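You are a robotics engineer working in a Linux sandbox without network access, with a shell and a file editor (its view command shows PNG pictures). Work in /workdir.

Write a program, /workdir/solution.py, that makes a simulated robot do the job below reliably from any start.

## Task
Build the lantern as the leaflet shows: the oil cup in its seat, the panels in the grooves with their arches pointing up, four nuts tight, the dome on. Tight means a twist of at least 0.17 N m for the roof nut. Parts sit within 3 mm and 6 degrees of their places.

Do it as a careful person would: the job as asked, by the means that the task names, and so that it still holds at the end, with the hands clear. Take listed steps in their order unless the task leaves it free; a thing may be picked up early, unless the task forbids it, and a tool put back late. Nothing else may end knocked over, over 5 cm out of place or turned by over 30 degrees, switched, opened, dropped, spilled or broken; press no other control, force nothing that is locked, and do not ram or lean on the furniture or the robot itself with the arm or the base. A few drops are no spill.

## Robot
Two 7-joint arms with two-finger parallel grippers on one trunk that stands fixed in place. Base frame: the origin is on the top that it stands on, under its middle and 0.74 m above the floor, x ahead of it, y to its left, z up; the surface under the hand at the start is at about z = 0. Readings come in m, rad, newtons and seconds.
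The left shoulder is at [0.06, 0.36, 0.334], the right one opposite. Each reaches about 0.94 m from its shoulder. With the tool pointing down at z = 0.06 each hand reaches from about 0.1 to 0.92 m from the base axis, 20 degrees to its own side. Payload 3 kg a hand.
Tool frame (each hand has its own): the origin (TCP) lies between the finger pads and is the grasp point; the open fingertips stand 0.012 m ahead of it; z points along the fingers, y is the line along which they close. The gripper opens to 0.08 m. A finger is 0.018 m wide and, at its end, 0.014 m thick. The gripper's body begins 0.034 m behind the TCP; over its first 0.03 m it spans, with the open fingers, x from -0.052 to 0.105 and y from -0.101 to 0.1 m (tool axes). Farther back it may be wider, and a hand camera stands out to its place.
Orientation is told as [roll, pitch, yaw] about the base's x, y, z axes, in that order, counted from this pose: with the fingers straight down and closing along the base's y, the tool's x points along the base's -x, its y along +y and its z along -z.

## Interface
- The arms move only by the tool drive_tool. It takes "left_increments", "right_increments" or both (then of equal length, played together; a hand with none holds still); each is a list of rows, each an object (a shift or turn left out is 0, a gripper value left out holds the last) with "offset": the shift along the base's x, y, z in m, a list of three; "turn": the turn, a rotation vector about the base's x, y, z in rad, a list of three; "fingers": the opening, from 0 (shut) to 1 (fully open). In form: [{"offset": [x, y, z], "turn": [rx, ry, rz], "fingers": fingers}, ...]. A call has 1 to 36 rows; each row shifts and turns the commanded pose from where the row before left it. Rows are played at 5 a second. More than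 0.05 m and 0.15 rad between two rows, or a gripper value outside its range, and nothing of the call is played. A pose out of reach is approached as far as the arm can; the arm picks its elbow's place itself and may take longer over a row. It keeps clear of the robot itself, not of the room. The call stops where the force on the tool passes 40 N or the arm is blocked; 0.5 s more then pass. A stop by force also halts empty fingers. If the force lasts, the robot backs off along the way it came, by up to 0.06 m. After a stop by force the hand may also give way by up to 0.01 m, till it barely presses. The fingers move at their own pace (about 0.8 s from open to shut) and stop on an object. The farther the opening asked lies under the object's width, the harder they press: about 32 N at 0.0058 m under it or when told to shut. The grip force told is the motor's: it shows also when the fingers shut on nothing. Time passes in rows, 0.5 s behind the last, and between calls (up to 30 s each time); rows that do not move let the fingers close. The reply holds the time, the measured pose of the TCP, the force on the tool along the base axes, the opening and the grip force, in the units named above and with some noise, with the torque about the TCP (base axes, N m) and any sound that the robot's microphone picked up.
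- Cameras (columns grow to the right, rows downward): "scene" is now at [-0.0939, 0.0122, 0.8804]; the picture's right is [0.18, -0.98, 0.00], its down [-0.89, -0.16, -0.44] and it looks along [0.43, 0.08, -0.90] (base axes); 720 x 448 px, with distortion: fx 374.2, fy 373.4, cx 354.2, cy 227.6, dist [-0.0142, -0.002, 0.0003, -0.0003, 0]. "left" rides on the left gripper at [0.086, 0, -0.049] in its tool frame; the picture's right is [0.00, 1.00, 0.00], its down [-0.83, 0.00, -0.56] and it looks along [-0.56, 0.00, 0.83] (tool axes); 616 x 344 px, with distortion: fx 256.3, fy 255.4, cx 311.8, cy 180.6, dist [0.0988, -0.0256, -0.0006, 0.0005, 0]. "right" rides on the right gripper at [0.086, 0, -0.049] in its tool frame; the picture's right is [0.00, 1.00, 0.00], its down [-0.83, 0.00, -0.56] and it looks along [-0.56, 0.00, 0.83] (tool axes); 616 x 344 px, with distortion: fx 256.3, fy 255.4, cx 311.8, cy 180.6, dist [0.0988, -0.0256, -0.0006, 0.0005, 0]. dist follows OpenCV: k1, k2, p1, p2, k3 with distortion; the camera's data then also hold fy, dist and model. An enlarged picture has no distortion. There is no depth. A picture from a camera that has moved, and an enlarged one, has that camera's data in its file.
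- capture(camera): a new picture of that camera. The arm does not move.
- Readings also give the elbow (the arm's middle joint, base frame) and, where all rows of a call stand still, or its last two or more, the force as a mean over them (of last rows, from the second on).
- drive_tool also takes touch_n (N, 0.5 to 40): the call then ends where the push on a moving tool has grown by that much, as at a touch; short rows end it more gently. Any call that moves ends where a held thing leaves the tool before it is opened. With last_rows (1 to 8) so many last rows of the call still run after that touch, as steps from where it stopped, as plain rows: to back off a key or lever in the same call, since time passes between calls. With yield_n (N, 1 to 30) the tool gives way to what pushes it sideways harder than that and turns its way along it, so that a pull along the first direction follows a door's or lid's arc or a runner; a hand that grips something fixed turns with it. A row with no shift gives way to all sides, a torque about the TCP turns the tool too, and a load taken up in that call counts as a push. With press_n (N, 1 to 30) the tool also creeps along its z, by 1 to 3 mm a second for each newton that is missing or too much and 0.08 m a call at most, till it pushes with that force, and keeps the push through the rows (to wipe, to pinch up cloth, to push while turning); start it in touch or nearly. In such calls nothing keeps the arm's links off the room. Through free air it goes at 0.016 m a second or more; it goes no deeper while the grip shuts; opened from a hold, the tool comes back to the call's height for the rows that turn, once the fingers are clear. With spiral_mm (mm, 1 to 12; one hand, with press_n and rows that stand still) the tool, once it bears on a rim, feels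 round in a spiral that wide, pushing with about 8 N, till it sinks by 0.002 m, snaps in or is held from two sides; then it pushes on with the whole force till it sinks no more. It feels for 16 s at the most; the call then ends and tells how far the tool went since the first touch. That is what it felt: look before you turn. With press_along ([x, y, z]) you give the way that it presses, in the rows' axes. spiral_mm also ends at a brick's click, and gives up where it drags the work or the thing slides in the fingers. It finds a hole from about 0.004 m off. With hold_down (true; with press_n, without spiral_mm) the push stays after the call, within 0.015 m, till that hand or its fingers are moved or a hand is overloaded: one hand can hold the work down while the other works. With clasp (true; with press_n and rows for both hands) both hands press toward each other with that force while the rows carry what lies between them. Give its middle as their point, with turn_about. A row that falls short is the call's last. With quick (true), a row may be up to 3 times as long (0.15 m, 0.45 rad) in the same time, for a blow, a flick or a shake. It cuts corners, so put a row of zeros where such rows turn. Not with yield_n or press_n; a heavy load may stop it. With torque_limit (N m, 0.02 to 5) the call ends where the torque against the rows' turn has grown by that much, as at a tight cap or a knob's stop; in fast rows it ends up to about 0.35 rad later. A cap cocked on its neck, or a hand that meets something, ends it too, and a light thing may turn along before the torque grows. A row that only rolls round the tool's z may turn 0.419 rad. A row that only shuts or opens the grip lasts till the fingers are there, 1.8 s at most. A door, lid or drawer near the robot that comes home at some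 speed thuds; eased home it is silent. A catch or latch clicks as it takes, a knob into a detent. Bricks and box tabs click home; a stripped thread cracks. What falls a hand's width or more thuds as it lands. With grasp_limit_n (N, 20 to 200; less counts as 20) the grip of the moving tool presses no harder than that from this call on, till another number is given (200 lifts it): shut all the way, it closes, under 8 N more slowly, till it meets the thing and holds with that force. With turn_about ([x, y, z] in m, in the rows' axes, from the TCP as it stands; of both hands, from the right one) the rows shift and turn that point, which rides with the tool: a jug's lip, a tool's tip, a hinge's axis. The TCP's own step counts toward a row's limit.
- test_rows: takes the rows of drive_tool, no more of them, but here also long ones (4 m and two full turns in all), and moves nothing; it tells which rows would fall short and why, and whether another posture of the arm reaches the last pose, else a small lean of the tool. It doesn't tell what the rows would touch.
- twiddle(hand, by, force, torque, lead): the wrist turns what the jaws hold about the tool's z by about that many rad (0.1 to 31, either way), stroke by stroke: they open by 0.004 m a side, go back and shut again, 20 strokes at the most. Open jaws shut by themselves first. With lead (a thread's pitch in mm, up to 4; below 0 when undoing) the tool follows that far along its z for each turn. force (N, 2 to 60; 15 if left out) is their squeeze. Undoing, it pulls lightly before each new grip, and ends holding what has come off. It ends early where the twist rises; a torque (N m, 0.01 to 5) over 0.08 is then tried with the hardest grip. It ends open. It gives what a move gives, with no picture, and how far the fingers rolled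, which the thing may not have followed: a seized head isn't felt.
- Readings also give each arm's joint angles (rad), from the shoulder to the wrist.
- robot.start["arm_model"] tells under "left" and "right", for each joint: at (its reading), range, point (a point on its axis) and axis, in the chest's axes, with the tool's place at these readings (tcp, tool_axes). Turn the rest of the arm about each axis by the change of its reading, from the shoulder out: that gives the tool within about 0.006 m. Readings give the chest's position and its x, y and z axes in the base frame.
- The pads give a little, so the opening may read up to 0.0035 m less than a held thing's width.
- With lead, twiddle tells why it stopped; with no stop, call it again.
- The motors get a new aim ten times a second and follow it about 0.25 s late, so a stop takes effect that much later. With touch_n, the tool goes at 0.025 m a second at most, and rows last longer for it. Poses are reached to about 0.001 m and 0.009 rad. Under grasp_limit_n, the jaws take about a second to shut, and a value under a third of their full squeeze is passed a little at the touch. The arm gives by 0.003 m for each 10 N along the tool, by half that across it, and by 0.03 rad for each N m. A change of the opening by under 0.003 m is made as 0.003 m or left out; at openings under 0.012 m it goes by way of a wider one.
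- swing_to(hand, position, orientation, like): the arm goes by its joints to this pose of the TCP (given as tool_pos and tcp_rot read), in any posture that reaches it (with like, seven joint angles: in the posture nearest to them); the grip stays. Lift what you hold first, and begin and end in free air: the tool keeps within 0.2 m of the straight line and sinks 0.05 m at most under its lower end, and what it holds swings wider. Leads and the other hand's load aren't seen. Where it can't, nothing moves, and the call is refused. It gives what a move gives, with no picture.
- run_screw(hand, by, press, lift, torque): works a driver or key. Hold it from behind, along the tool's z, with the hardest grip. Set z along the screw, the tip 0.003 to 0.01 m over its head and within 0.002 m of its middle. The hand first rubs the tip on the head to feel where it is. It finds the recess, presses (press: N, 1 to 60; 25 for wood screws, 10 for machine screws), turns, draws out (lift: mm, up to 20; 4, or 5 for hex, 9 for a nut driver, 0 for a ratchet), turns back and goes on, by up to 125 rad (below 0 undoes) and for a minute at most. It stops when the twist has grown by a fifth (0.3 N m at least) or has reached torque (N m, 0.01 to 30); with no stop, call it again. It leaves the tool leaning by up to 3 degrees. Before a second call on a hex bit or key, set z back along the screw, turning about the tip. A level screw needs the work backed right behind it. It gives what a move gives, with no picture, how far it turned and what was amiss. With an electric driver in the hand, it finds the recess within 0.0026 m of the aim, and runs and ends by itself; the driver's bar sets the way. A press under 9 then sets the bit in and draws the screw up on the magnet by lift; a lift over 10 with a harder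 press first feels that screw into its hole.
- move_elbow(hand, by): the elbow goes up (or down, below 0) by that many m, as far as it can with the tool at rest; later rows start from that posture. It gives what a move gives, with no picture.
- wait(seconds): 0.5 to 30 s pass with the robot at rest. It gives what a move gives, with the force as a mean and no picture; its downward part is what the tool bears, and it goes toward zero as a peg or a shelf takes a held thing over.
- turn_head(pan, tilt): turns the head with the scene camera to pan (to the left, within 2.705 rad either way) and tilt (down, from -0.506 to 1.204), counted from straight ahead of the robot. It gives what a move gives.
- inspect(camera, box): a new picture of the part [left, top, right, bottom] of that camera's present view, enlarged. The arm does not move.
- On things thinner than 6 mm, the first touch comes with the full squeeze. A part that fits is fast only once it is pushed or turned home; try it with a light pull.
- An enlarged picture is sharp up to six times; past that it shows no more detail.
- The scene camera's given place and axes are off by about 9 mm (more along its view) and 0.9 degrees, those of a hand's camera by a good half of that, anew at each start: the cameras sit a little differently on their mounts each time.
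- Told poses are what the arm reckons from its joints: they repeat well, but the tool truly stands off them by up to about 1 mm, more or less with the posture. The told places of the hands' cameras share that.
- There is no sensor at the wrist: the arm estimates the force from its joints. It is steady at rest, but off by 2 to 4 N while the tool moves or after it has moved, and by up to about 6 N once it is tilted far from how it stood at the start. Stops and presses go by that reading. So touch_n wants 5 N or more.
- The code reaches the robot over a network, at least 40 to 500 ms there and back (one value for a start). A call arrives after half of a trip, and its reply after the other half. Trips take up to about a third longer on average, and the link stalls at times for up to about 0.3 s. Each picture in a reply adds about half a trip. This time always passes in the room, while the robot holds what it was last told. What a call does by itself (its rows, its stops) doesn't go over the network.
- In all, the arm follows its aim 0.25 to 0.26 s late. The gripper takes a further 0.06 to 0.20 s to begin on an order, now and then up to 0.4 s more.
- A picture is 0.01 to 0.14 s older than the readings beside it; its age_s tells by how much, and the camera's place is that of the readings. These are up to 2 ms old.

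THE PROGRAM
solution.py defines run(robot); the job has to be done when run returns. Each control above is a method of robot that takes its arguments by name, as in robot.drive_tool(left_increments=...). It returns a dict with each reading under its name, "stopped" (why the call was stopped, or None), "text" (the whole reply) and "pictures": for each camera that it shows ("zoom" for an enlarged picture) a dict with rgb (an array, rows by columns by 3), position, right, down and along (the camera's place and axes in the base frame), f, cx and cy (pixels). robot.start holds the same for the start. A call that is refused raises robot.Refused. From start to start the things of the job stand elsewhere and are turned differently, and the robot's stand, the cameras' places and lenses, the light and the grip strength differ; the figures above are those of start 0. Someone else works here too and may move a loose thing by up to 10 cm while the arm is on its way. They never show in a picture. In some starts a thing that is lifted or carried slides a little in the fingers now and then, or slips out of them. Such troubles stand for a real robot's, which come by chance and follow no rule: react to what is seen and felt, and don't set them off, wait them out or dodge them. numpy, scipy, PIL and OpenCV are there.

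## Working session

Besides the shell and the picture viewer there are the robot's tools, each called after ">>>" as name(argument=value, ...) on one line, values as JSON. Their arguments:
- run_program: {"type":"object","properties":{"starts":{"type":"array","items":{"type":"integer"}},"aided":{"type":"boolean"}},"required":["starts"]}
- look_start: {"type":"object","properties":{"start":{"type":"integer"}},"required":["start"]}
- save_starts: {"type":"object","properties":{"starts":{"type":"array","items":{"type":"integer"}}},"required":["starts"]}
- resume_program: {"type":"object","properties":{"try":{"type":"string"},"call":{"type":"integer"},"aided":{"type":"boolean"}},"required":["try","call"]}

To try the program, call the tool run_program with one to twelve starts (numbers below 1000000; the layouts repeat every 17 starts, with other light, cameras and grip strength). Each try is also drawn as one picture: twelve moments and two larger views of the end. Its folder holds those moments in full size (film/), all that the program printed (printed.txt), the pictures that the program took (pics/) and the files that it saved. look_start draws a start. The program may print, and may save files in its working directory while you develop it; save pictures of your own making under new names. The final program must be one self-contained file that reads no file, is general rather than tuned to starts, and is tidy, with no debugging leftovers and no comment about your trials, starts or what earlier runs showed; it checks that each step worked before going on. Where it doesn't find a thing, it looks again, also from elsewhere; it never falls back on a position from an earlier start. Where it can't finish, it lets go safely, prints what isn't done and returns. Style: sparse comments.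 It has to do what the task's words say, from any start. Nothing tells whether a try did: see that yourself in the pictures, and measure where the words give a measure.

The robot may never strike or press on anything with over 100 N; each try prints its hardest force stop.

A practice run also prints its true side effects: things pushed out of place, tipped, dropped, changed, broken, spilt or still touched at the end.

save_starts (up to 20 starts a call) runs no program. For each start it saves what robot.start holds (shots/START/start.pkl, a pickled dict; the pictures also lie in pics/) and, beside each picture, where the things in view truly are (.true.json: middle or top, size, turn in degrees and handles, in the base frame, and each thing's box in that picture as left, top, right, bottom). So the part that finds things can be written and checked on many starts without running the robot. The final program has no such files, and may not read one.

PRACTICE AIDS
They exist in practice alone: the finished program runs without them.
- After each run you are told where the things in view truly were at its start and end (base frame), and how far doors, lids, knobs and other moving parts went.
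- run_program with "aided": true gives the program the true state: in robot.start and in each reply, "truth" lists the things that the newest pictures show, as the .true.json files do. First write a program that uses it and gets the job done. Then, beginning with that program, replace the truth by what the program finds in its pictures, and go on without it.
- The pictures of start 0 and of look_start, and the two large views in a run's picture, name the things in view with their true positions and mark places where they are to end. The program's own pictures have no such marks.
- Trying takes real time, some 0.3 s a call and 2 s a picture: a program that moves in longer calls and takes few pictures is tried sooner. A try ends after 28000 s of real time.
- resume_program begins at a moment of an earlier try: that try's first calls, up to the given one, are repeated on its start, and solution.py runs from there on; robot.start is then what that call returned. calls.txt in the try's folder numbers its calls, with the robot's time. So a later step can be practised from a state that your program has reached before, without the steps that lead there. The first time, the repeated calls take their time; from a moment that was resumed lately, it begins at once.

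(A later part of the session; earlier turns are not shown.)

View /workdir/v/a.png

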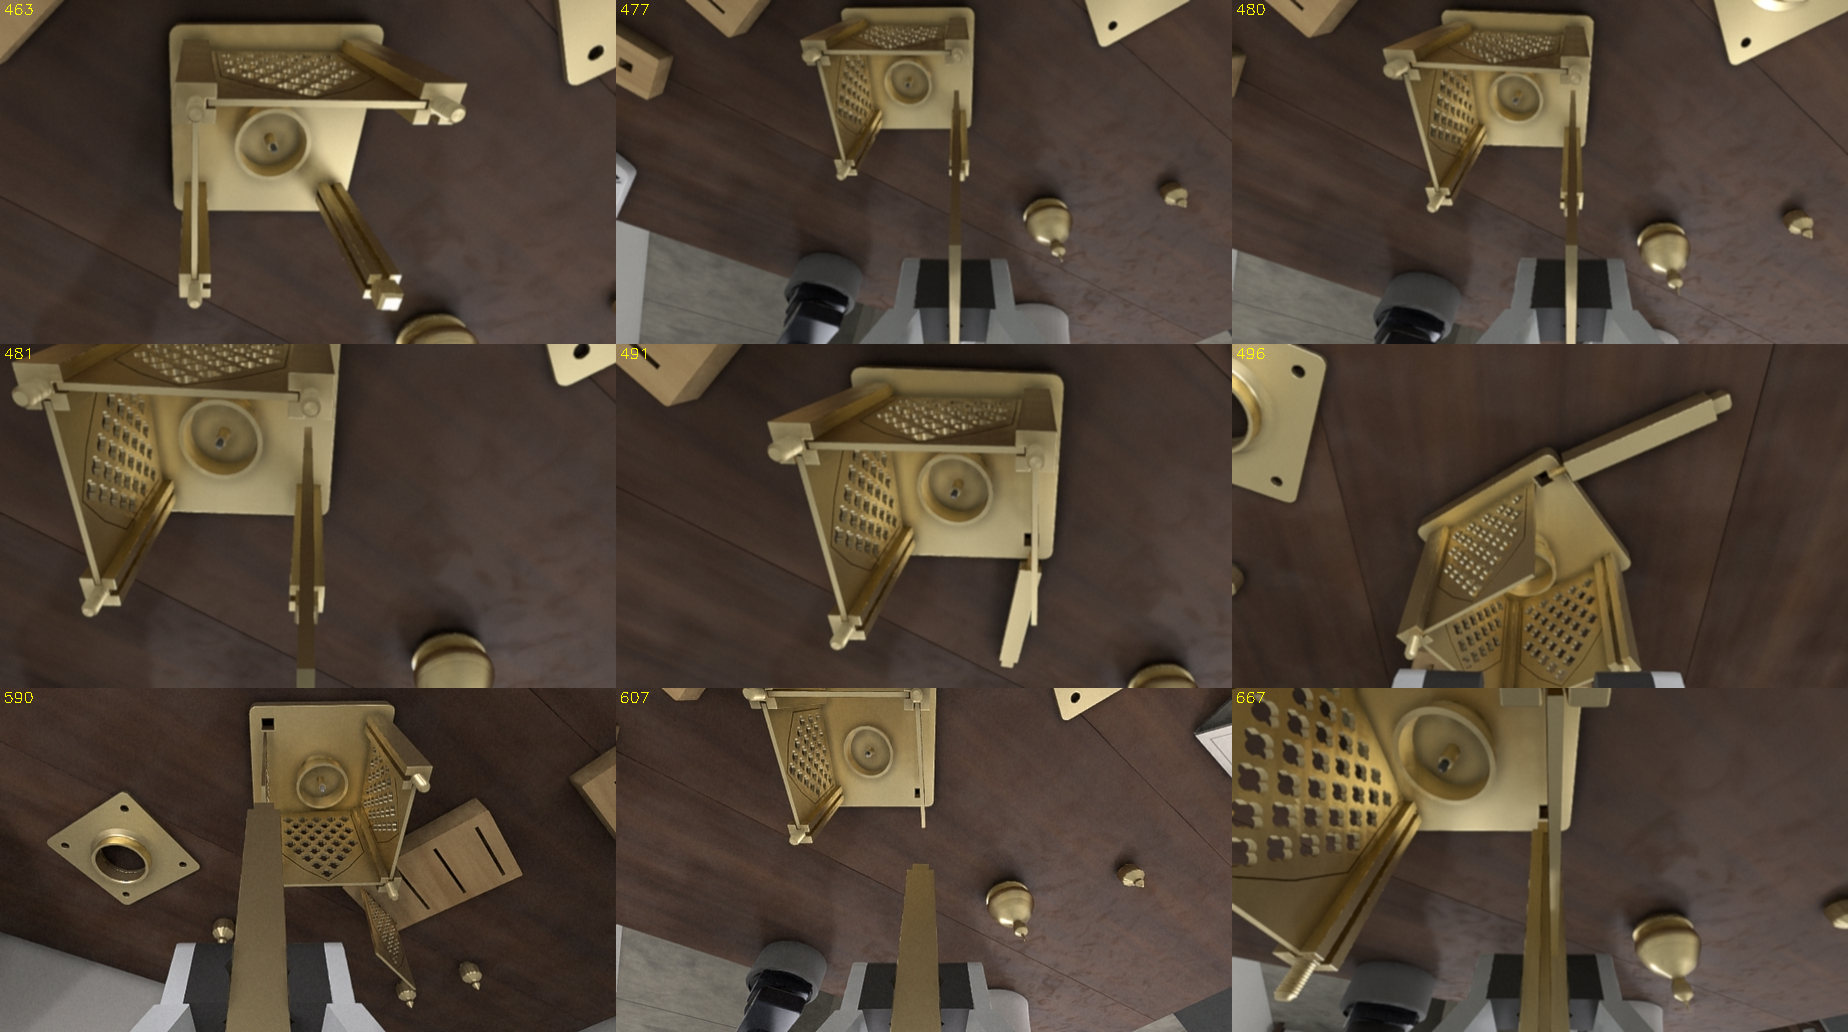

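View /workdir/v/b.png

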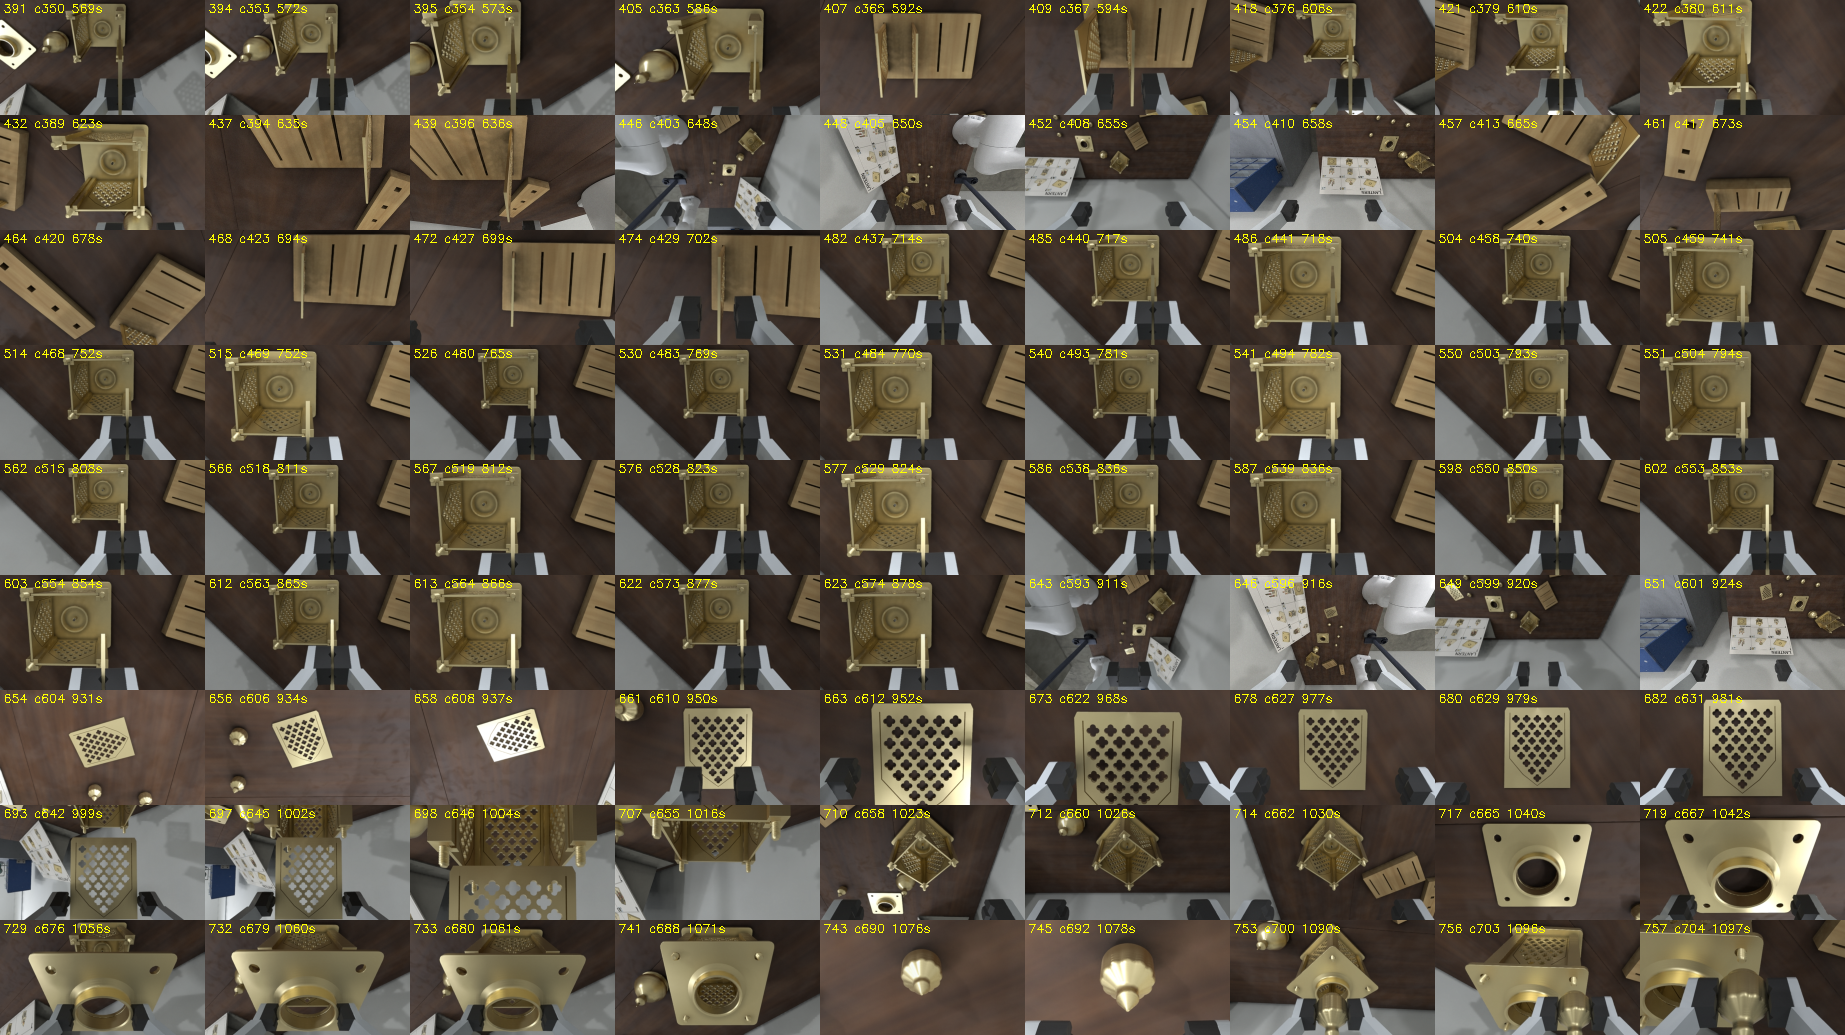

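```bash
cd /workdir && python3 - <<'E'
import glob,os,cv2,numpy as np
r='runs/068_start237'
pics=sorted(int(os.path.basename(p).split('_')[0]) for p in glob.glob(r+'/pics/*_zoom.png'))
calls=[l.split() for l in open(r+'/calls.txt') if 'inspect' in l]
sel=[(p,c) for p,c in zip(pics,calls) if 250<float(c[1])<565][-48:]
L=[]
for p,c in sel:
    im=cv2.resize(cv2.imread(f'{r}/pics/{p:03d}_zoom.png'),(308,172),interpolation=cv2.INTER_AREA); cv2.putText(im,f'{p} c{c[0]} {float(c[1]):.0f}s',(3,12),0,.45,(0,255,255)); L.append(im)
L+=[L[0]*0]*(-len(L)%6)
cv2.imwrite('v/a.png',np.vstack([np.hstack(L[i:i+6]) for i in range(0,len(L),6)]))
E
grep -n 'def turn_right_way' -A14 src/c_vision.py | cut -d- -f2-; grep -n 'def squared' -A10 src/*.py | cut -d- -f3-; grep -n 'def resting' -A14 src/*.py | cut -d- -f3-
```

```text
375:def turn_right_way(views, thing, known):
    """Swaps head and foot of a post or panel if its marks say so; tells whether they did."""
    kind, flips = MARKS[thing.kind]
    others, votes = [*{*known, thing}], np.array([0.02, 0])
    for (k, flip), view in product(enumerate(flips), views):
        marks = Thing(kind, thing.pose @ flip)
        points, ways = view.contour([marks], others)
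        support = view.align(points, ways, marks.pose, MM * np.array([0.5, 0.5, 1, 0, 0, 0]))[1]
        votes[k] += (support - 0.33) * np.clip(len(points) / 70 - 0.5, 0, 1)
    thing.move(thing.pose @ flips[votes.argmax()])
    print('votes', votes.round(2))  # dev
    return votes.argmax() > 0


def find_grooves(view, post, known):
src/b_shapes.py:173:def squared(place):
    """A place in the tool frame, corrected so that the part's faces lie flat on the pads."""
    normal = place[:3, np.abs(place[1, :3]).argmax()]
    place = spin(*np.cross(normal * np.sign(normal[1]), [0, 1, 0])) @ place
    return shift(y=-place[1, 3]) @ place


def resting(thing):
    """The rest pose on the table that a part is nearly in, if any."""
    for rest in RESTS[thing.kind]:
        pose = lying(thing, rest) if abs(rest[2, 2]) < 0.99 else thing.pose
src/b_shapes.py:180:def resting(thing):
    """The rest pose on the table that a part is nearly in, if any."""
    for rest in RESTS[thing.kind]:
        pose = lying(thing, rest) if abs(rest[2, 2]) < 0.99 else thing.pose
        way, turn = gap(pose, levelled(pose, rest))
        if norm(way) < 0.004 and norm(turn) < 0.12:
            return levelled(pose, rest)


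def vacant(places, holder, thing):
    """Those of a holder's places that no other thing of this kind takes."""
    others = [other for other in holder.load if other.kind == thing.kind and other is not thing]
    return [place for place in places if all(norm((place - other.place)[:2, 3]) > 0.02 for other in others)]
```

View /workdir/v/a.png

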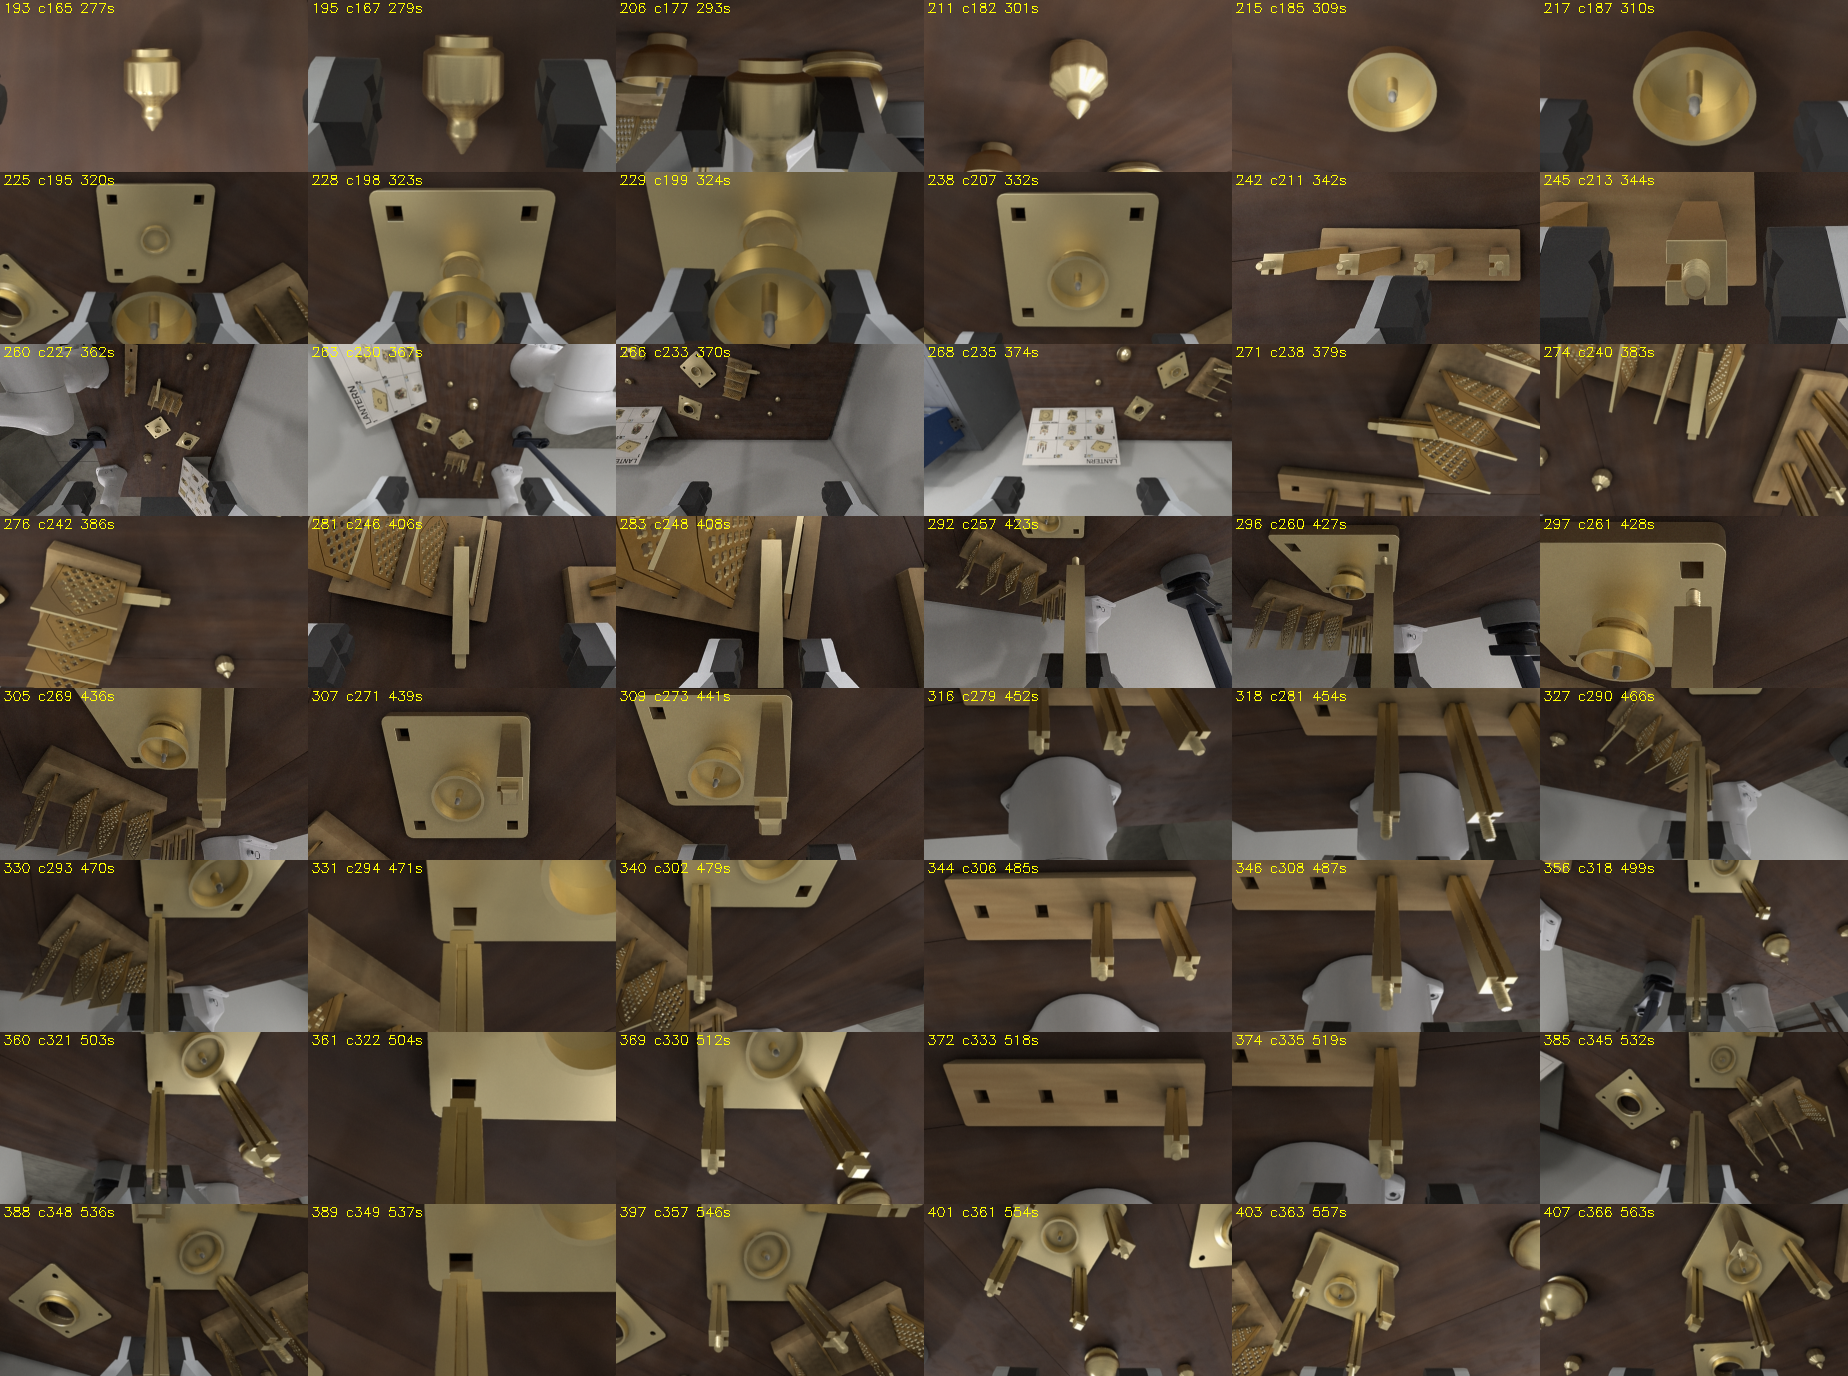

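```bash
cd /workdir; cmp solution.py solution_068.py && echo same; wc -l solution.py; grep -n "def sight" -A60 src/g_job.py | head -150; grep -n "def turn_right_way" -A45 src/*.py
```

```text
same
2123 solution.py
142:    def sight(self, arm, part, place):
143-        """Measures the held part and its seat, first in a wide picture, then in a close one."""
144-        view = arm.look(cloud(self.base.family() + [part]))
145-        self.measure_held(arm, view, part)
146-        self.locate(arm, view, self.base, 0.006)
147-        seat, points = self.seat(part, place), cloud([part])
148-        points = points[points[:, 2] < points[:, 2].min() + 0.05]
149-        view = arm.look(np.vstack([points, seat[:3, 3] + [0, 0, ENTRY[part.kind]]]), 0.025)
150-        self.measure_held(arm, view, part, SLIDES[:1])
151-        if not self.mounted('roof'):
152-            view.fit(self.base, seat, [0.002, 0.002, 0, 0, 0, 0.005], self.cell.known())
153-        if part.kind != 'roof':
154-            for guide in self.guides(part, place):
155-                self.refine(view, guide)
156-
157-    def twist(self, arm, nut, angle, **options):
158-        arm.drive([{'turn': [0, 0, angle / 12]}] * 12, turn_about=gap(arm.pose, nut.pose)[0].tolist(), **options)
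159-
160-    def feel(self, arm):
161-        arm.drive([{}] * 3, press_n=8, press_along=[0, 0, -1], spiral_mm=4)
162-
163-    def insert(self, arm, part, place):
164-        """Lowers the held part into its seat, or starts a nut on its stud; on a rim it feels for the way in."""
165-        short = arm.pinch.short
166-        entry = ENTRY[part.kind] - short
167-
168-        def aim(height, x=0., y=0.):
169-            return self.seat(part, place) @ shift(x, y, short + height) @ inv(part.place)
170-
171-        def left():
172-            return gap(aim(0), arm.pose)[0][2]
173-
174-        view = arm.look(cloud(self.base.family() + [part]))
175-        self.measure_held(arm, view, part)
176-        self.locate(arm, view, self.base, 0.012)
177-        arm.go(aim(entry + 0.03), step=0.03)
178-        for _ in range(3):
179-            arm.go(aim(entry + 0.012), step=0.004, touch=10)
180-            self.sight(arm, part, place)
181-            for height in (0.008, 0.005, 0.002):
182-                if arm.go(aim(entry + height), touch=10):
183-                    break
184-            if part.kind == 'nut':
185-                arm.go(aim(0.004), step=0.002, touch=6)
186-                self.twist(arm, part, -2 * STROKE, press_n=5, press_along=[0, 0, -1])
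187-            elif part.kind == 'panel':
188-                for x, y in NUDGES:
189-                    if x or y:
190-                        arm.go(aim(left() + 0.003, x, y))
191-                    if not arm.go(aim(entry - 0.008, x, y), step=0.002, touch=6):
192-                        arm.go(aim(0, x, y), step=0.005, touch=8)
193-                        break
194-                    print('nudge', x, y, left())  # dev
195-            elif arm.go(aim(-0.004), step=0.002, touch=6) and left() > HOME[part.kind] - 0.0005:
196-                print(part.kind, 'left', (gap(aim(0), arm.pose)[0] / MM).round(1), arm.reading('contact_force'))  # dev
197-                self.feel(arm)
198-                print(part.kind, 'felt', (gap(aim(0), arm.pose)[0] / MM).round(1), arm.reading('contact_force'))  # dev
199-            print(part.kind, 'left', (gap(aim(0), arm.pose)[0] / MM).round(1), arm.reading('contact_force'))  # dev
200-            self.check_hold(arm, part)
201-            if left() < HOME[part.kind]:
202-                return
src/c_vision.py:375:def turn_right_way(views, thing, known):
src/c_vision.py-376-    """Swaps head and foot of a post or panel if its marks say so; tells whether they did."""
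src/c_vision.py-377-    kind, flips = MARKS[thing.kind]
src/c_vision.py-378-    others, votes = [*{*known, thing}], np.array([0.02, 0])
src/c_vision.py-379-    for (k, flip), view in product(enumerate(flips), views):
src/c_vision.py-380-        marks = Thing(kind, thing.pose @ flip)
src/c_vision.py-381-        points, ways = view.contour([marks], others)
src/c_vision.py-382-        support = view.align(points, ways, marks.pose, MM * np.array([0.5, 0.5, 1, 0, 0, 0]))[1]
src/c_vision.py-383-        votes[k] += (support - 0.33) * np.clip(len(points) / 70 - 0.5, 0, 1)
src/c_vision.py-384-    thing.move(thing.pose @ flips[votes.argmax()])
src/c_vision.py-385-    print('votes', votes.round(2))  # dev
src/c_vision.py-386-    return votes.argmax() > 0
src/c_vision.py-387-
src/c_vision.py-388-
src/c_vision.py-389-def find_grooves(view, post, known):
src/c_vision.py-390-    """Turns a post by quarters till its grooves lie as the view shows them; tells whether it had to."""
src/c_vision.py-391-    tops = [Thing('post top', post.pose @ side) for side in turns(4)]
src/c_vision.py-392-    supports = np.array([view.fit(top, view.pose, [0.004, 0.003, 0.002, 0, 0, 0]) for top in tops])
src/c_vision.py-393-    top, votes = tops[supports.argmax()], np.zeros(4)
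src/c_vision.py-394-    for k, side in enumerate(np.roll(turns(4), supports.argmax(), 0)):
src/c_vision.py-395-        pose = top.pose @ side
src/c_vision.py-396-        facing = apply(inv(pose), view.pose[:3, 3])[0] > 0.03
src/c_vision.py-397-        for edges, power, even in ((NOTCH_EDGES, 5, 0.6), (GROOVE_EDGES, 1, 0.4))[:1 + facing]:
src/c_vision.py-398-            points, ways = view.dots(apply(pose, edges), 100)
src/c_vision.py-399-            seen = ~view.hidden(points, [top if thing is post else thing for thing in known])
src/c_vision.py-400-            if seen.sum() > 0.6 * len(points):
src/c_vision.py-401-                pixels, normals, _ = view.motion(points[seen], ways[seen], SAME, np.zeros(6))
src/c_vision.py-402-                weights = view.snap(pixels, normals, max(1.5, 0.5 * MM * view.scale(points[0])))[1]
src/c_vision.py-403-                votes[k] += np.mean(weights ** power) - even
src/c_vision.py-404-    print('grooves', (votes + np.roll(votes, -1) + 3 * supports).round(2))  # dev
src/c_vision.py-405-    quarter = np.argmax(votes + np.roll(votes, -1) + 3 * supports + [0.1, 0, 0, 0])
src/c_vision.py-406-    post.move(post.pose @ turns(4)[quarter])
src/c_vision.py-407-    return quarter > 0
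```

```bash
cd /workdir; sed -n 1,141p src/g_job.py; sed -n 200,420p src/g_job.py
```

```text
# ---------------------------------------------------------------- the job

EASY = 2.5
# How high over its seat a part first meets the lantern.
ENTRY = {'cup': 0.005, 'post': 0.011, 'panel': 0.092, 'roof': 0.012, 'nut': 0.009, 'dome': 0.007}
# How far over its seat it may be let go.
HOME = {'cup': 0.003, 'post': 0.005, 'panel': 0.02, 'roof': 0.005, 'nut': 0.0076, 'dome': 0.004}
# Where a panel that meets the top of a post tries again, along and across its grooves.
NUDGES = MM * np.array([(0, 0), (0, 1.2), (0, -1.2), (3, 0), (-3, 0), (0, 2.4), (0, -2.4)])


class Job(Handler):
    def __init__(self, robot):
        super().__init__(robot)
        self.racks = [Thing('post rack'), Thing('panel rack')]
        self.parts = [Thing('cup'), *self.racks[0].load, *self.racks[1].load, Thing('roof'),
                      *[Thing('nut') for _ in range(4)], Thing('dome')]
        self.done, self.slack, self.leaning, self.panels_checked = set(), set(), set(), False

    def mounted(self, kind):
        return [part for part in self.base.load if part.kind == kind]

    def settled(self, part):
        doubted = part in self.slack | self.leaning or part.kind == 'post' and part in self.unsure
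        if doubted or part.holder is not self.base:
            return False
        ways, angles = gap(part.place, np.array(PLACES[part.kind]))
        return np.any(np.all(np.abs(ways) < [0.007, 0.007, 0.003], 1) & (norm(angles, axis=1) < 0.5))

    # ------------------------------------------------------------ making ready

    def rehearse(self, site, rated, ignored=()):
        """Thinks the build through with the base at a site; tells the sum of the costs that rated gives the parts."""
        saved, missing = [(thing, thing.holder, thing.place) for thing in [self.base, *self.parts]], self.cell.missing
        self.cell.missing = [*missing, *ignored]
        self.base.attach(None, site)
        total = 0.
        for part in self.parts:
            if part.holder is not self.base and np.isfinite(total):
                places, *goal = self.vacancies(part)
                plan = rated(part, *goal)
                total += plan.cost
                part.attach(self.base, places[plan.seat])
        for thing, holder, place in saved:
            thing.attach(holder, place)
        self.cell.missing = missing
        return total

    def effort(self, part, seats, sweep):
        """What a part costs at its best seat; a loose one could be moved first, so its own place doesn't count."""
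        pinch = MOUNTING[part.kind][0]
        if part.holder in self.racks:
            return self.choose(part, MOUNTING[part.kind][:-1], seats, sweep)
        grasps = pinch.poses[::24 if part.kind in ROUND else 1]
        costs = np.min([self.placings(arm, part, pinch, grasps, seats, sweep)[0] for arm in self.cell.arms], (0, 1))
        return Plan(costs.min(), costs.argmin())

    def pull(self, way):
        """The cheapest plan to pull the base this way by its ring, and the loose parts that lie in its track."""
        base, loose, best = self.base, self.loose(), Plan()
        track = placed(np.array([shift(*way * part) @ base.pose for part in np.linspace(0, 1, 15)]), filling(base))
        room = distance(track, self.cell.boxes([base, *loose]) + self.cell.columns).min(1)
        tools = shift(*base.pose[:3, 3]) @ spin(z=heading(way) + np.pi / 2) @ RING.poses
        paths = np.stack([shift(*way * part + [0, 0, up * RING.hover]) @ tools
                          for part, up in ((1, 1), (1, 0), (0.5, 0), (0, 0), (0, 1))], 1)
        for arm in self.cell.arms if room.min() > min(room[0] - 0.002, 0.02) else ():
            costs, postures = arm.rate(paths, RING.opening, [base, *loose])
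            costs += 1.2 * tilt_of(tools)
            if costs.min() < best.cost:
                best = Plan(costs.min(), 0, arm, RING, inv(base.pose) @ tools[costs.argmin()], postures[costs.argmin()])
        return best, [part for part in loose if distance(track, part.boxes()).min() < 0.02
                      or best.arm and distance(placed(paths[:, 1:4], hand_balls(0.04)), part.boxes()).min() < 0.02]

    def site_base(self):
        """Pulls the base toward the middle of the table if there is no room to work where it stands."""
        base, options = self.base, []
        if np.isfinite(self.rehearse(base.pose, self.effort, self.loose())):
            return
        inward = heading(MIDDLE - base.pose[:2, 3])
        for length, angle in product((0.07, 0.13, 0.2, 0.28), (-60, -30, 0, 30, 60)):
            way = length * spin(z=inward + angle * DEG)[:3, 0]
            plan, blockers = self.pull(way)
            if plan.arm and (length < 0.2 or len(options) < 3):
                cost = self.rehearse(shift(*way) @ base.pose, self.effort, self.loose())
                print('site', way, cost, plan.cost, len(blockers))  # dev
                if np.isfinite(cost):
                    options.append((cost + plan.cost + 3 * len(blockers) + 10 * length, way, plan, blockers))
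        for _, way, plan, blockers in sorted(options, key=lambda option: option[0]):
            self.reserved = [(shift(*way * part) @ base.pose, LANTERN) for part in np.linspace(0, 1, 6)]
            if all(self.make_room(part) for part in blockers):
                self.drag(plan, way)
                break
        self.reserved = []

    def drag(self, plan, way):
        arm, base = plan.arm, self.base
        self.approach(base, plan)
        self.reach(base, plan)
        arm.grip(RING.width)
        arm.go(shift(*way) @ arm.pose, step=0.008)
        arm.pinch = RING
        self.release(arm, base, None, shift(*way) @ base.pose)
        self.locate(arm, arm.look(cloud([base]), 0.02), base, 0.014)

    def prepare(self, part):
        """Stands a nut up, and moves a part that the lantern would hem in; False if no hand gets at it yet."""
        def rated(other, *goal):
            return self.choose(part, MOUNTING[part.kind], *goal) if other is part else Plan(0)

        return upright(part) and self.rehearse(self.base.pose, rated) < EASY or self.make_room(part) and upright(part)

    def make_ready(self):
        self.persist(self.site_base)
        waiting = [part for part in self.loose() if part.kind != 'cup']
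        for _ in range(3):
            waiting = [part for part in waiting if not self.persist(self.prepare, part)]

    # ------------------------------------------------------------ mounting

    def guides(self, part, place):
        """The mounted parts that a part goes into or onto."""
        if part.kind in ('nut', 'dome'):
            return self.mounted('roof')
        posts = sorted(self.mounted('post'), key=lambda post: norm((post.place - place)[:2, 3]))
        return posts[:{'panel': 2, 'roof': 4}.get(part.kind, 0)]

    def seat(self, part, place):
        """Where a part belongs, going by its guides."""
        pose, guides = self.base.pose @ place, self.guides(part, place)
        if part.kind == 'panel':
            a, b = (min(apply(post.pose, GROOVE_TOPS), key=lambda top: norm(top - pose[:3, 3])) for post in guides)
            return shift(*(a + b)[:2] / 2, pose[2, 3]) @ spin(z=heading((b - a) * np.sign((b - a) @ pose[:3, 0])))
        if part.kind == 'roof':
            pose[:2, 3] = np.mean([(post.pose @ shift(z=0.115))[:2, 3] for post in guides], 0)
        elif guides:
            roof = guides[0]
            pose = roof.pose @ inv(min(PLACES['roof'], key=lambda ideal: norm(ideal - roof.place))) @ place
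        return pose

            self.check_hold(arm, part)
            if left() < HOME[part.kind]:
                return
            if part.kind == 'nut':
                self.twist(arm, part, 2 * STROKE)
            if not self.withdraw(arm, entry + 0.012 - left()):
                return
        if part.kind == 'roof':
            self.doubt_posts()
        raise Trouble(f'the {part.kind} does not go into its place')

    def withdraw(self, arm, height):
        """Lifts a hand; False if what it holds is fast."""
        arm.rise(0.002)
        return not arm.rise(max(height - 0.002, 0.002), step=0.003, touch=12)

    def screw(self, arm, nut, place):
        """Runs a nut that has just been started down in quick strokes, then twists it till the wrist feels it tight."""
        end = shift(*nut.pose[:2, 3], place[2, 3] + 0.0195) @ spin(z=heading(-arm.pose[:3, 0])) @ FINGERS_DOWN
        forth = [{'fingers': 0}] + [{'turn': [0, 0, -STROKE / 2]}] * 4
        back = [{'fingers': 0.39}] + [{'turn': [0, 0, STROKE / 2]}] * 4
        started = nut.holder is arm
        arm.grip(0.031)
        nut.attach(self.base, place)
        self.slack.add(nut)
        arm.go(end)
        for _ in range(6 * started):
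            if arm.drive((back + forth) * 3) or arm.opening < 0.02:
                break
        # A weak grip slips before the higher twist is reached.
        if self.tighten(arm, end, 0.19, 24) and (self.tighten(arm, end, 0.27, 3) or self.tighten(arm, end, 0.19, 2)):
            self.slack.remove(nut)

    def tighten(self, arm, end, torque, rounds):
        for _ in range(rounds):
            arm.grip(0.031)
            arm.go(end @ spin(z=-2 * STROKE))
            reply = self.cell.call('twiddle', hand=arm.name, by=2 * STROKE, lead=1, torque=torque, force=40)
            stopped = reply['stopped']
            print('twiddle', stopped)  # dev
            if stopped and ('twist' in stopped or 'nothing' in stopped):
                return 'twist' in stopped
        return False

    def corner_plan(self, part, pinch):
        """The cheapest plan to reach down to a mounted post or nut with room to turn the hand both ways."""
        seats, plans = [(part.pose @ yaw, 0) for yaw in turns(24)], []
        for arm in self.cell.arms:
            costs, postures = self.placings(arm, part, pinch, pinch.poses[:1], seats, STROKE)
            plans.append(Plan(costs.min(), 0, arm, pinch, pinch.poses[costs.argmin()], postures[0, costs.argmin()]))
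        plan = min(plans, key=lambda plan: plan.cost)
        if np.isinf(plan.cost):
            raise Trouble(f'no hand reaches the {part.kind} on the lantern')
        return plan

    def return_to(self, nut):
        """Brings an open hand down round a nut that is on its stud, and tells which hand that is."""
        plan = self.corner_plan(nut, MOUNTING['nut'][0])
        self.approach(nut, plan)
        self.reach(nut, plan)
        plan.arm.pinch = plan.pinch
        plan.arm.go(plan.arm.pose @ spin(z=STROKE))
        return plan.arm

    def plumb(self, post):
        """The pose of a mounted post if it stood straight."""
        places = [place @ turn for place in PLACES['post'] for turn in SPINS['post']]
        return self.base.pose @ min(places, key=lambda place: norm(place - post.place))

    def stance(self, views, post):
        """How well the views show a mounted post, and whether it leans so far that it will not right itself."""
        before, seat, found = post.pose, self.plumb(post), [(0, False)]
        for view in views:
            supports = []
            for play in (0.015, 0.1):
                post.move(seat)
                supports.append(view.fit(post, seat, [0.001, 0.001, 0, play, play, 0.07], self.cell.known()))
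            far = post.pose[2, 2] < np.cos(2 * DEG)
            found.append((max(supports), far and supports[1] > max(supports[0] + 0.1, 0.55)))
        post.move(before)
        print('stance', np.round(found[1:], 2).tolist())  # dev
        return np.max(found, 0)

    def check_posts(self, views):
        """Notes mounted posts that have been knocked askew or out; one that is hard to see gets a second look."""
        for post in [] if self.mounted('roof') else self.mounted('post'):
            support, leans = self.stance(views, post)
            gone = 0 < support < 0.45 and post not in self.unsure
            if gone:
                support, leans = self.stance(self.cell.look_round(post.pose[:3, 3]), post)
                gone = support < 0.5
            if leans or gone:
                self.doubt_posts()
            if gone:
                self.mislay(post)

    def doubt_posts(self):
        self.leaning = set(self.mounted('post'))
        self.done -= self.leaning
        self.panels_checked = False

    def straighten(self, post):
        """Sets a post upright by closing the fingers on its stud from two sides, once no stray panel wedges it."""
        for panel in self.loose():
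            if panel.kind == 'panel' and upright(panel) and norm(gap(post.pose, panel.pose)[0]) < 0.06:
                return self.mount(panel)
        post.move(self.plumb(post))
        plan = self.corner_plan(post, BY_STUD)
        arm = plan.arm
        self.hover(post, plan)
        self.reach(post, plan)
        for angle in (-45, 45, -45):
            arm.go(post.pose @ plan.grasp @ spin(z=angle * DEG))
            arm.grip(0)
            caught = abs(arm.opening - BY_STUD.width) < 0.002
            arm.grip(BY_STUD.opening)
        arm.rise(0.06, step=0.02)
        if not caught:
            self.lose(post, 'the fingers did not close well on the stud')
        self.leaning.remove(post)

    def check_panels(self):
        """Looks at the panels from several sides while they can still be put right."""
        supports = {panel: [] for panel in self.mounted('panel')}
        for view in self.cell.look_round(self.base.pose[:3, 3]):
            view.fit(self.base, self.base.pose, [0.006, 0.006, 0, 0, 0, 0.07], self.cell.known())
            for panel in supports:
                before = panel.pose
                if abs(apply(inv(before), view.pose[:3, 3])[1]) > 0.03:
                    supports[panel].append(self.refine(view, panel))
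                    panel.move(before)
        print('panels', [np.round(s, 2) for s in supports.values()])  # dev
        self.panels_checked = True
        for panel in supports:
            if max(supports[panel], default=1) < 0.6:
                self.done.remove(panel)
                self.mislay(panel)

    def verify(self, arm, part):
        """Looks whether a part that was let go sits in its place, or has stuck on its way down."""
        view = arm.look(cloud(self.base.family()), 0.015)
        self.locate(arm, view, self.base, 0.012)
        seat = part.pose
        tried = [(self.refine(view, part), part.pose)]
        for height in np.arange(0.007, 0.01 + arm.pinch.short, 0.008):
            part.move(shift(z=height) @ seat)
            tried.append((view.fit(part, seat, [0.0003, 0.0003, 0.004, 0, 0, 0], self.cell.known()) - 0.1, part.pose))
        support, pose = max(tried, key=lambda entry: entry[0])
        part.move(pose)
        self.check_posts([view])
        if support < (0.55 if part.kind == 'panel' else 0.3):
            self.lose(part, f'the {part.kind} is not seen in its place')

    def mount(self, part):
        """One step toward having a part in its place."""
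        places, seats, sweep = self.vacancies(part)
        self.panels_checked &= part.kind != 'panel'
        if part.kind == 'nut' and part.holder is self.base:
            arm, place = self.return_to(part), min(places, key=lambda place: norm((place - part.place)[:3, 3]))
        else:
            if not self.hand_of(part):
                plan = self.choose(part, MOUNTING[part.kind], seats, sweep)
                if not plan.arm:
                    return self.free(part)
                self.approach(part, plan)
                if self.settled(part):
                    return
                self.take(part, plan)
            arm = part.holder
            place = places[self.carry(arm, part, seats, sweep)]
            self.insert(arm, part, place @ spin(z=sweep))
        if part.kind == 'nut':
            self.screw(arm, part, place)
        self.release(arm, part, self.base, inv(self.base.pose) @ self.seat(part, place))
        self.verify(arm, part)

    def free(self, part):
        """Moves a part that no hand can mount from where it is, or else what is in its way."""
        if not (self.make_room(part) or self.clear_round(part) or not part.holder and self.rake(part)):
            raise Trouble(f'no hand can bring the {part.kind} to its place')

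    # ------------------------------------------------------------ putting things right

    def berths(self, part):
        """Holders and places that a part may have come to sit in."""
        berths = [(rack, slot) for rack in self.racks if RACKED[rack.kind][0] == part.kind
                  for slot in vacant(RACKED[rack.kind][1], rack, part)]
        if all(other.holder is self.base or other.kind == part.kind for other in self.parts[:self.parts.index(part)]):
            places = {(*place[:2, 3].round(3),): place for place in self.vacancies(part)[0][::-1]}
            berths += [(self.base, place) for place in places.values()]
        return berths

    def review(self, views):
        """Corrects the places of the things that these views show, in case they were knocked."""
        for thing, view in product(self.cell.standing(), views):
            if thing.holder is None and view.shows(view.project(cloud(thing.family()))).mean() > 0.7:
                before, turn = thing.pose, 0.15 * (not upright(thing) or thing.kind not in ROUND)
                still = view.fit(thing, before, [0.001, 0.001, 0, 0, 0, 0], self.cell.known())
                axes = shift(*cloud([thing]).mean(0))
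                if view.fit(thing, axes, [0.014, 0.014, 0, 0, 0, turn], self.cell.known()) < max(still + 0.1, 0.4):
                    thing.move(before)

    def dock(self, part):
        """Gives a part to the holder that it is seen to sit in; False if there is none."""
        flips = MARKS[part.kind][1] if part.kind in MARKS else [SAME]
        panes = [box for panel in self.mounted('panel') for box in panel.boxes()]
        for (holder, place), flip in product(self.berths(part), flips):
            seat, racked = holder.pose @ place, holder in self.racks
            poses = [part.pose @ flip @ turn for turn in SPINS[part.kind]]
            pose = max(poses, key=lambda pose: pose[:3, 0] @ seat[:3, 0])
            way, turn = gap(SAME, inv(seat) @ pose)
            proud = np.clip(way[2], 0, 0.007) * (part.kind == 'nut')
            play = 0.005 if racked else [0.009, 0.003, 0.005] if part.kind == 'panel' else 0.003
            if norm((way - [0, 0, proud]) / play) < 1 and norm(turn) < (0.33 if racked else 0.14):
                self.cell.things.remove(part)
                part.attach(holder, inv(holder.pose) @ pose if racked else shift(z=proud) @ place)
                if part.kind == 'nut':
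                    self.slack.add(part)
                # A post that holds a panel has its grooves the right way round.
                if part.kind == 'post' and distance(seat[:3, 3] + [0, 0, 0.05], panes) < 0.006:
                    self.unsure.discard(part)
```

```bash
cd /workdir; grep -n "unsure\|turn_right_way\|MARKS" src/*.py; cat dev/grooveev.py; grep -n "post foot\|post top\|post marks\|'stud'" src/b_shapes.py; cat runs/068_start237/printed.txt | head -60
```

```text
src/b_shapes.py:114:MARKS = {'post': ('post ends', [shift(z=0.057) @ spin(y=angle) @ shift(z=-0.057) for angle in (0, np.pi)]),
src/c_vision.py:228:            for rest in [SAME] * (thing.kind not in MARKS) + [LYING['nut']] * (thing.kind == 'nut'):
src/c_vision.py:375:def turn_right_way(views, thing, known):
src/c_vision.py:377:    kind, flips = MARKS[thing.kind]
src/f_job.py:75:        self.unsure, self.parted = set(), set()
src/f_job.py:143:        points = apply(LYING[thing.kind] if thing.kind in MARKS else SAME, thing.shape.points)
src/f_job.py:165:        self.unsure.add(thing)
src/f_job.py:210:        if thing.kind in MARKS:
src/f_job.py:213:        play = [0.0002, 0.0006, 0, 0.008, 0.015, 0.01] if thing.kind in MARKS else [0.001, 0.0006, 0, 0.003, 0.003, 0]
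src/f_job.py:215:        swivel = 0.14 * (thing.kind == 'post' and thing in self.unsure or arm.pinch.thin)
src/f_job.py:225:            doubt /= 4 if drop and thing.kind in MARKS else 1
src/f_job.py:254:            if thing.kind in MARKS and not upright(thing) and turn_right_way([view], thing, self.cell.known()):
src/f_job.py:257:        elif self.refine(view, thing) < (0.3 if thing in self.unsure or root is self.base else 0.5):
src/f_job.py:260:            self.unsure.discard(thing)
src/f_job.py:280:        askew, socketed = gap(inv(plan.grasp), inv(arm.pose) @ thing.pose)[0], thing.holder and thing.kind in MARKS
src/g_job.py:26:        doubted = part in self.slack | self.leaning or part.kind == 'post' and part in self.unsure
src/g_job.py:287:            gone = 0 < support < 0.45 and post not in self.unsure
src/g_job.py:404:        flips = MARKS[part.kind][1] if part.kind in MARKS else [SAME]
src/g_job.py:420:                    self.unsure.discard(part)
src/g_job.py:423:                    for other in set(holder.load) - self.unsure:
src/g_job.py:441:            poses += [(search.likeliest(seat @ LEANS), 0.002, 1.2) for seat in seats if part.kind in MARKS]
src/g_job.py:457:            if part.kind in MARKS:
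src/g_job.py:458:                turn_right_way(search.views, part, cell.known())
import sys,json,pickle,numpy as np,cv2
sys.path.insert(0,'/workdir')
from solution_065 import *
D=pickle.load(open('/tmp/gs0.pkl','rb'))+pickle.load(open('/tmp/gs1.pkl','rb'))
def load(f):
    j=json.load(open(f)); pose=frame(j['position'],[j['right'],j['down'],j['along']])
    return View(dict(j,rgb=cv2.imread(f[:-4]+'png')[...,::-1]),pose)
def old(view,post):
    votes=np.full(4,np.nan)
    for k, side in enumerate(turns(4)):
        points, ways = view.dots(apply(post.pose @ side, NOTCH_EDGES), 100)
        seen = ~view.hidden(points, [post])
        if seen.sum() > 0.6 * len(points):
            pixels, normals, _ = view.motion(points[seen], ways[seen], SAME, np.zeros(6))
            votes[k] = np.mean(view.snap(pixels, normals, max(1.5, 0.5 * MM * view.scale(points[0])))[1] ** 5) - 0.6
    return votes
def margin(v):
    v=np.nan_to_num(v); s=v+np.roll(v,-1); return s[0]-s[1:].max()
if __name__=='__main__':
    R=[]
    for f,T,sup in D:
        v=load(f); post=Thing('post',T); w=old(v,post)
        facing=np.argmax([apply(inv(T@t),v.pose[:3,3])[0] for t in turns(4)])
        R.append((margin(w),f,np.round(w,2),facing,round(sup,2)))
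    R.sort(key=lambda r:r[0])
    for r in R[:24]: print(round(r[0],2),r[1][5:-10],*r[2:])
    print(np.percentile([r[0] for r in R],[5,10,25,50]).round(2))
63:    'post top': Shape(slab(GROOVED, 93, 103), STUD),
trouble: stopped (left hand): the held thing left the tool; the commanded pose is now the measured one
trouble: stopped in row 2 (left hand): the held thing left the tool; the commanded pose is now the measured one
trouble: stopped in row 4 (left hand): the force on the tool passed its limit at 46 N (the readings are from after the stop); the commanded pose is now the measured one
trouble: stopped in row 4 (left hand): the force on the tool passed its limit at 47 N (the readings are from after the stop); the commanded pose is now the measured one
trouble: stopped in row 4 (left hand): the force on the tool passed its limit at 42 N (the readings are from after the stop); the commanded pose is now the measured one
trouble: stopped in row 4 (left hand): the force on the tool passed its limit at 40 N (the readings are from after the stop); the commanded pose is now the measured one
trouble: the roof is not where it was
trouble: stopped in row 2 (right hand): the held thing left the tool; the commanded pose is now the measured one
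```

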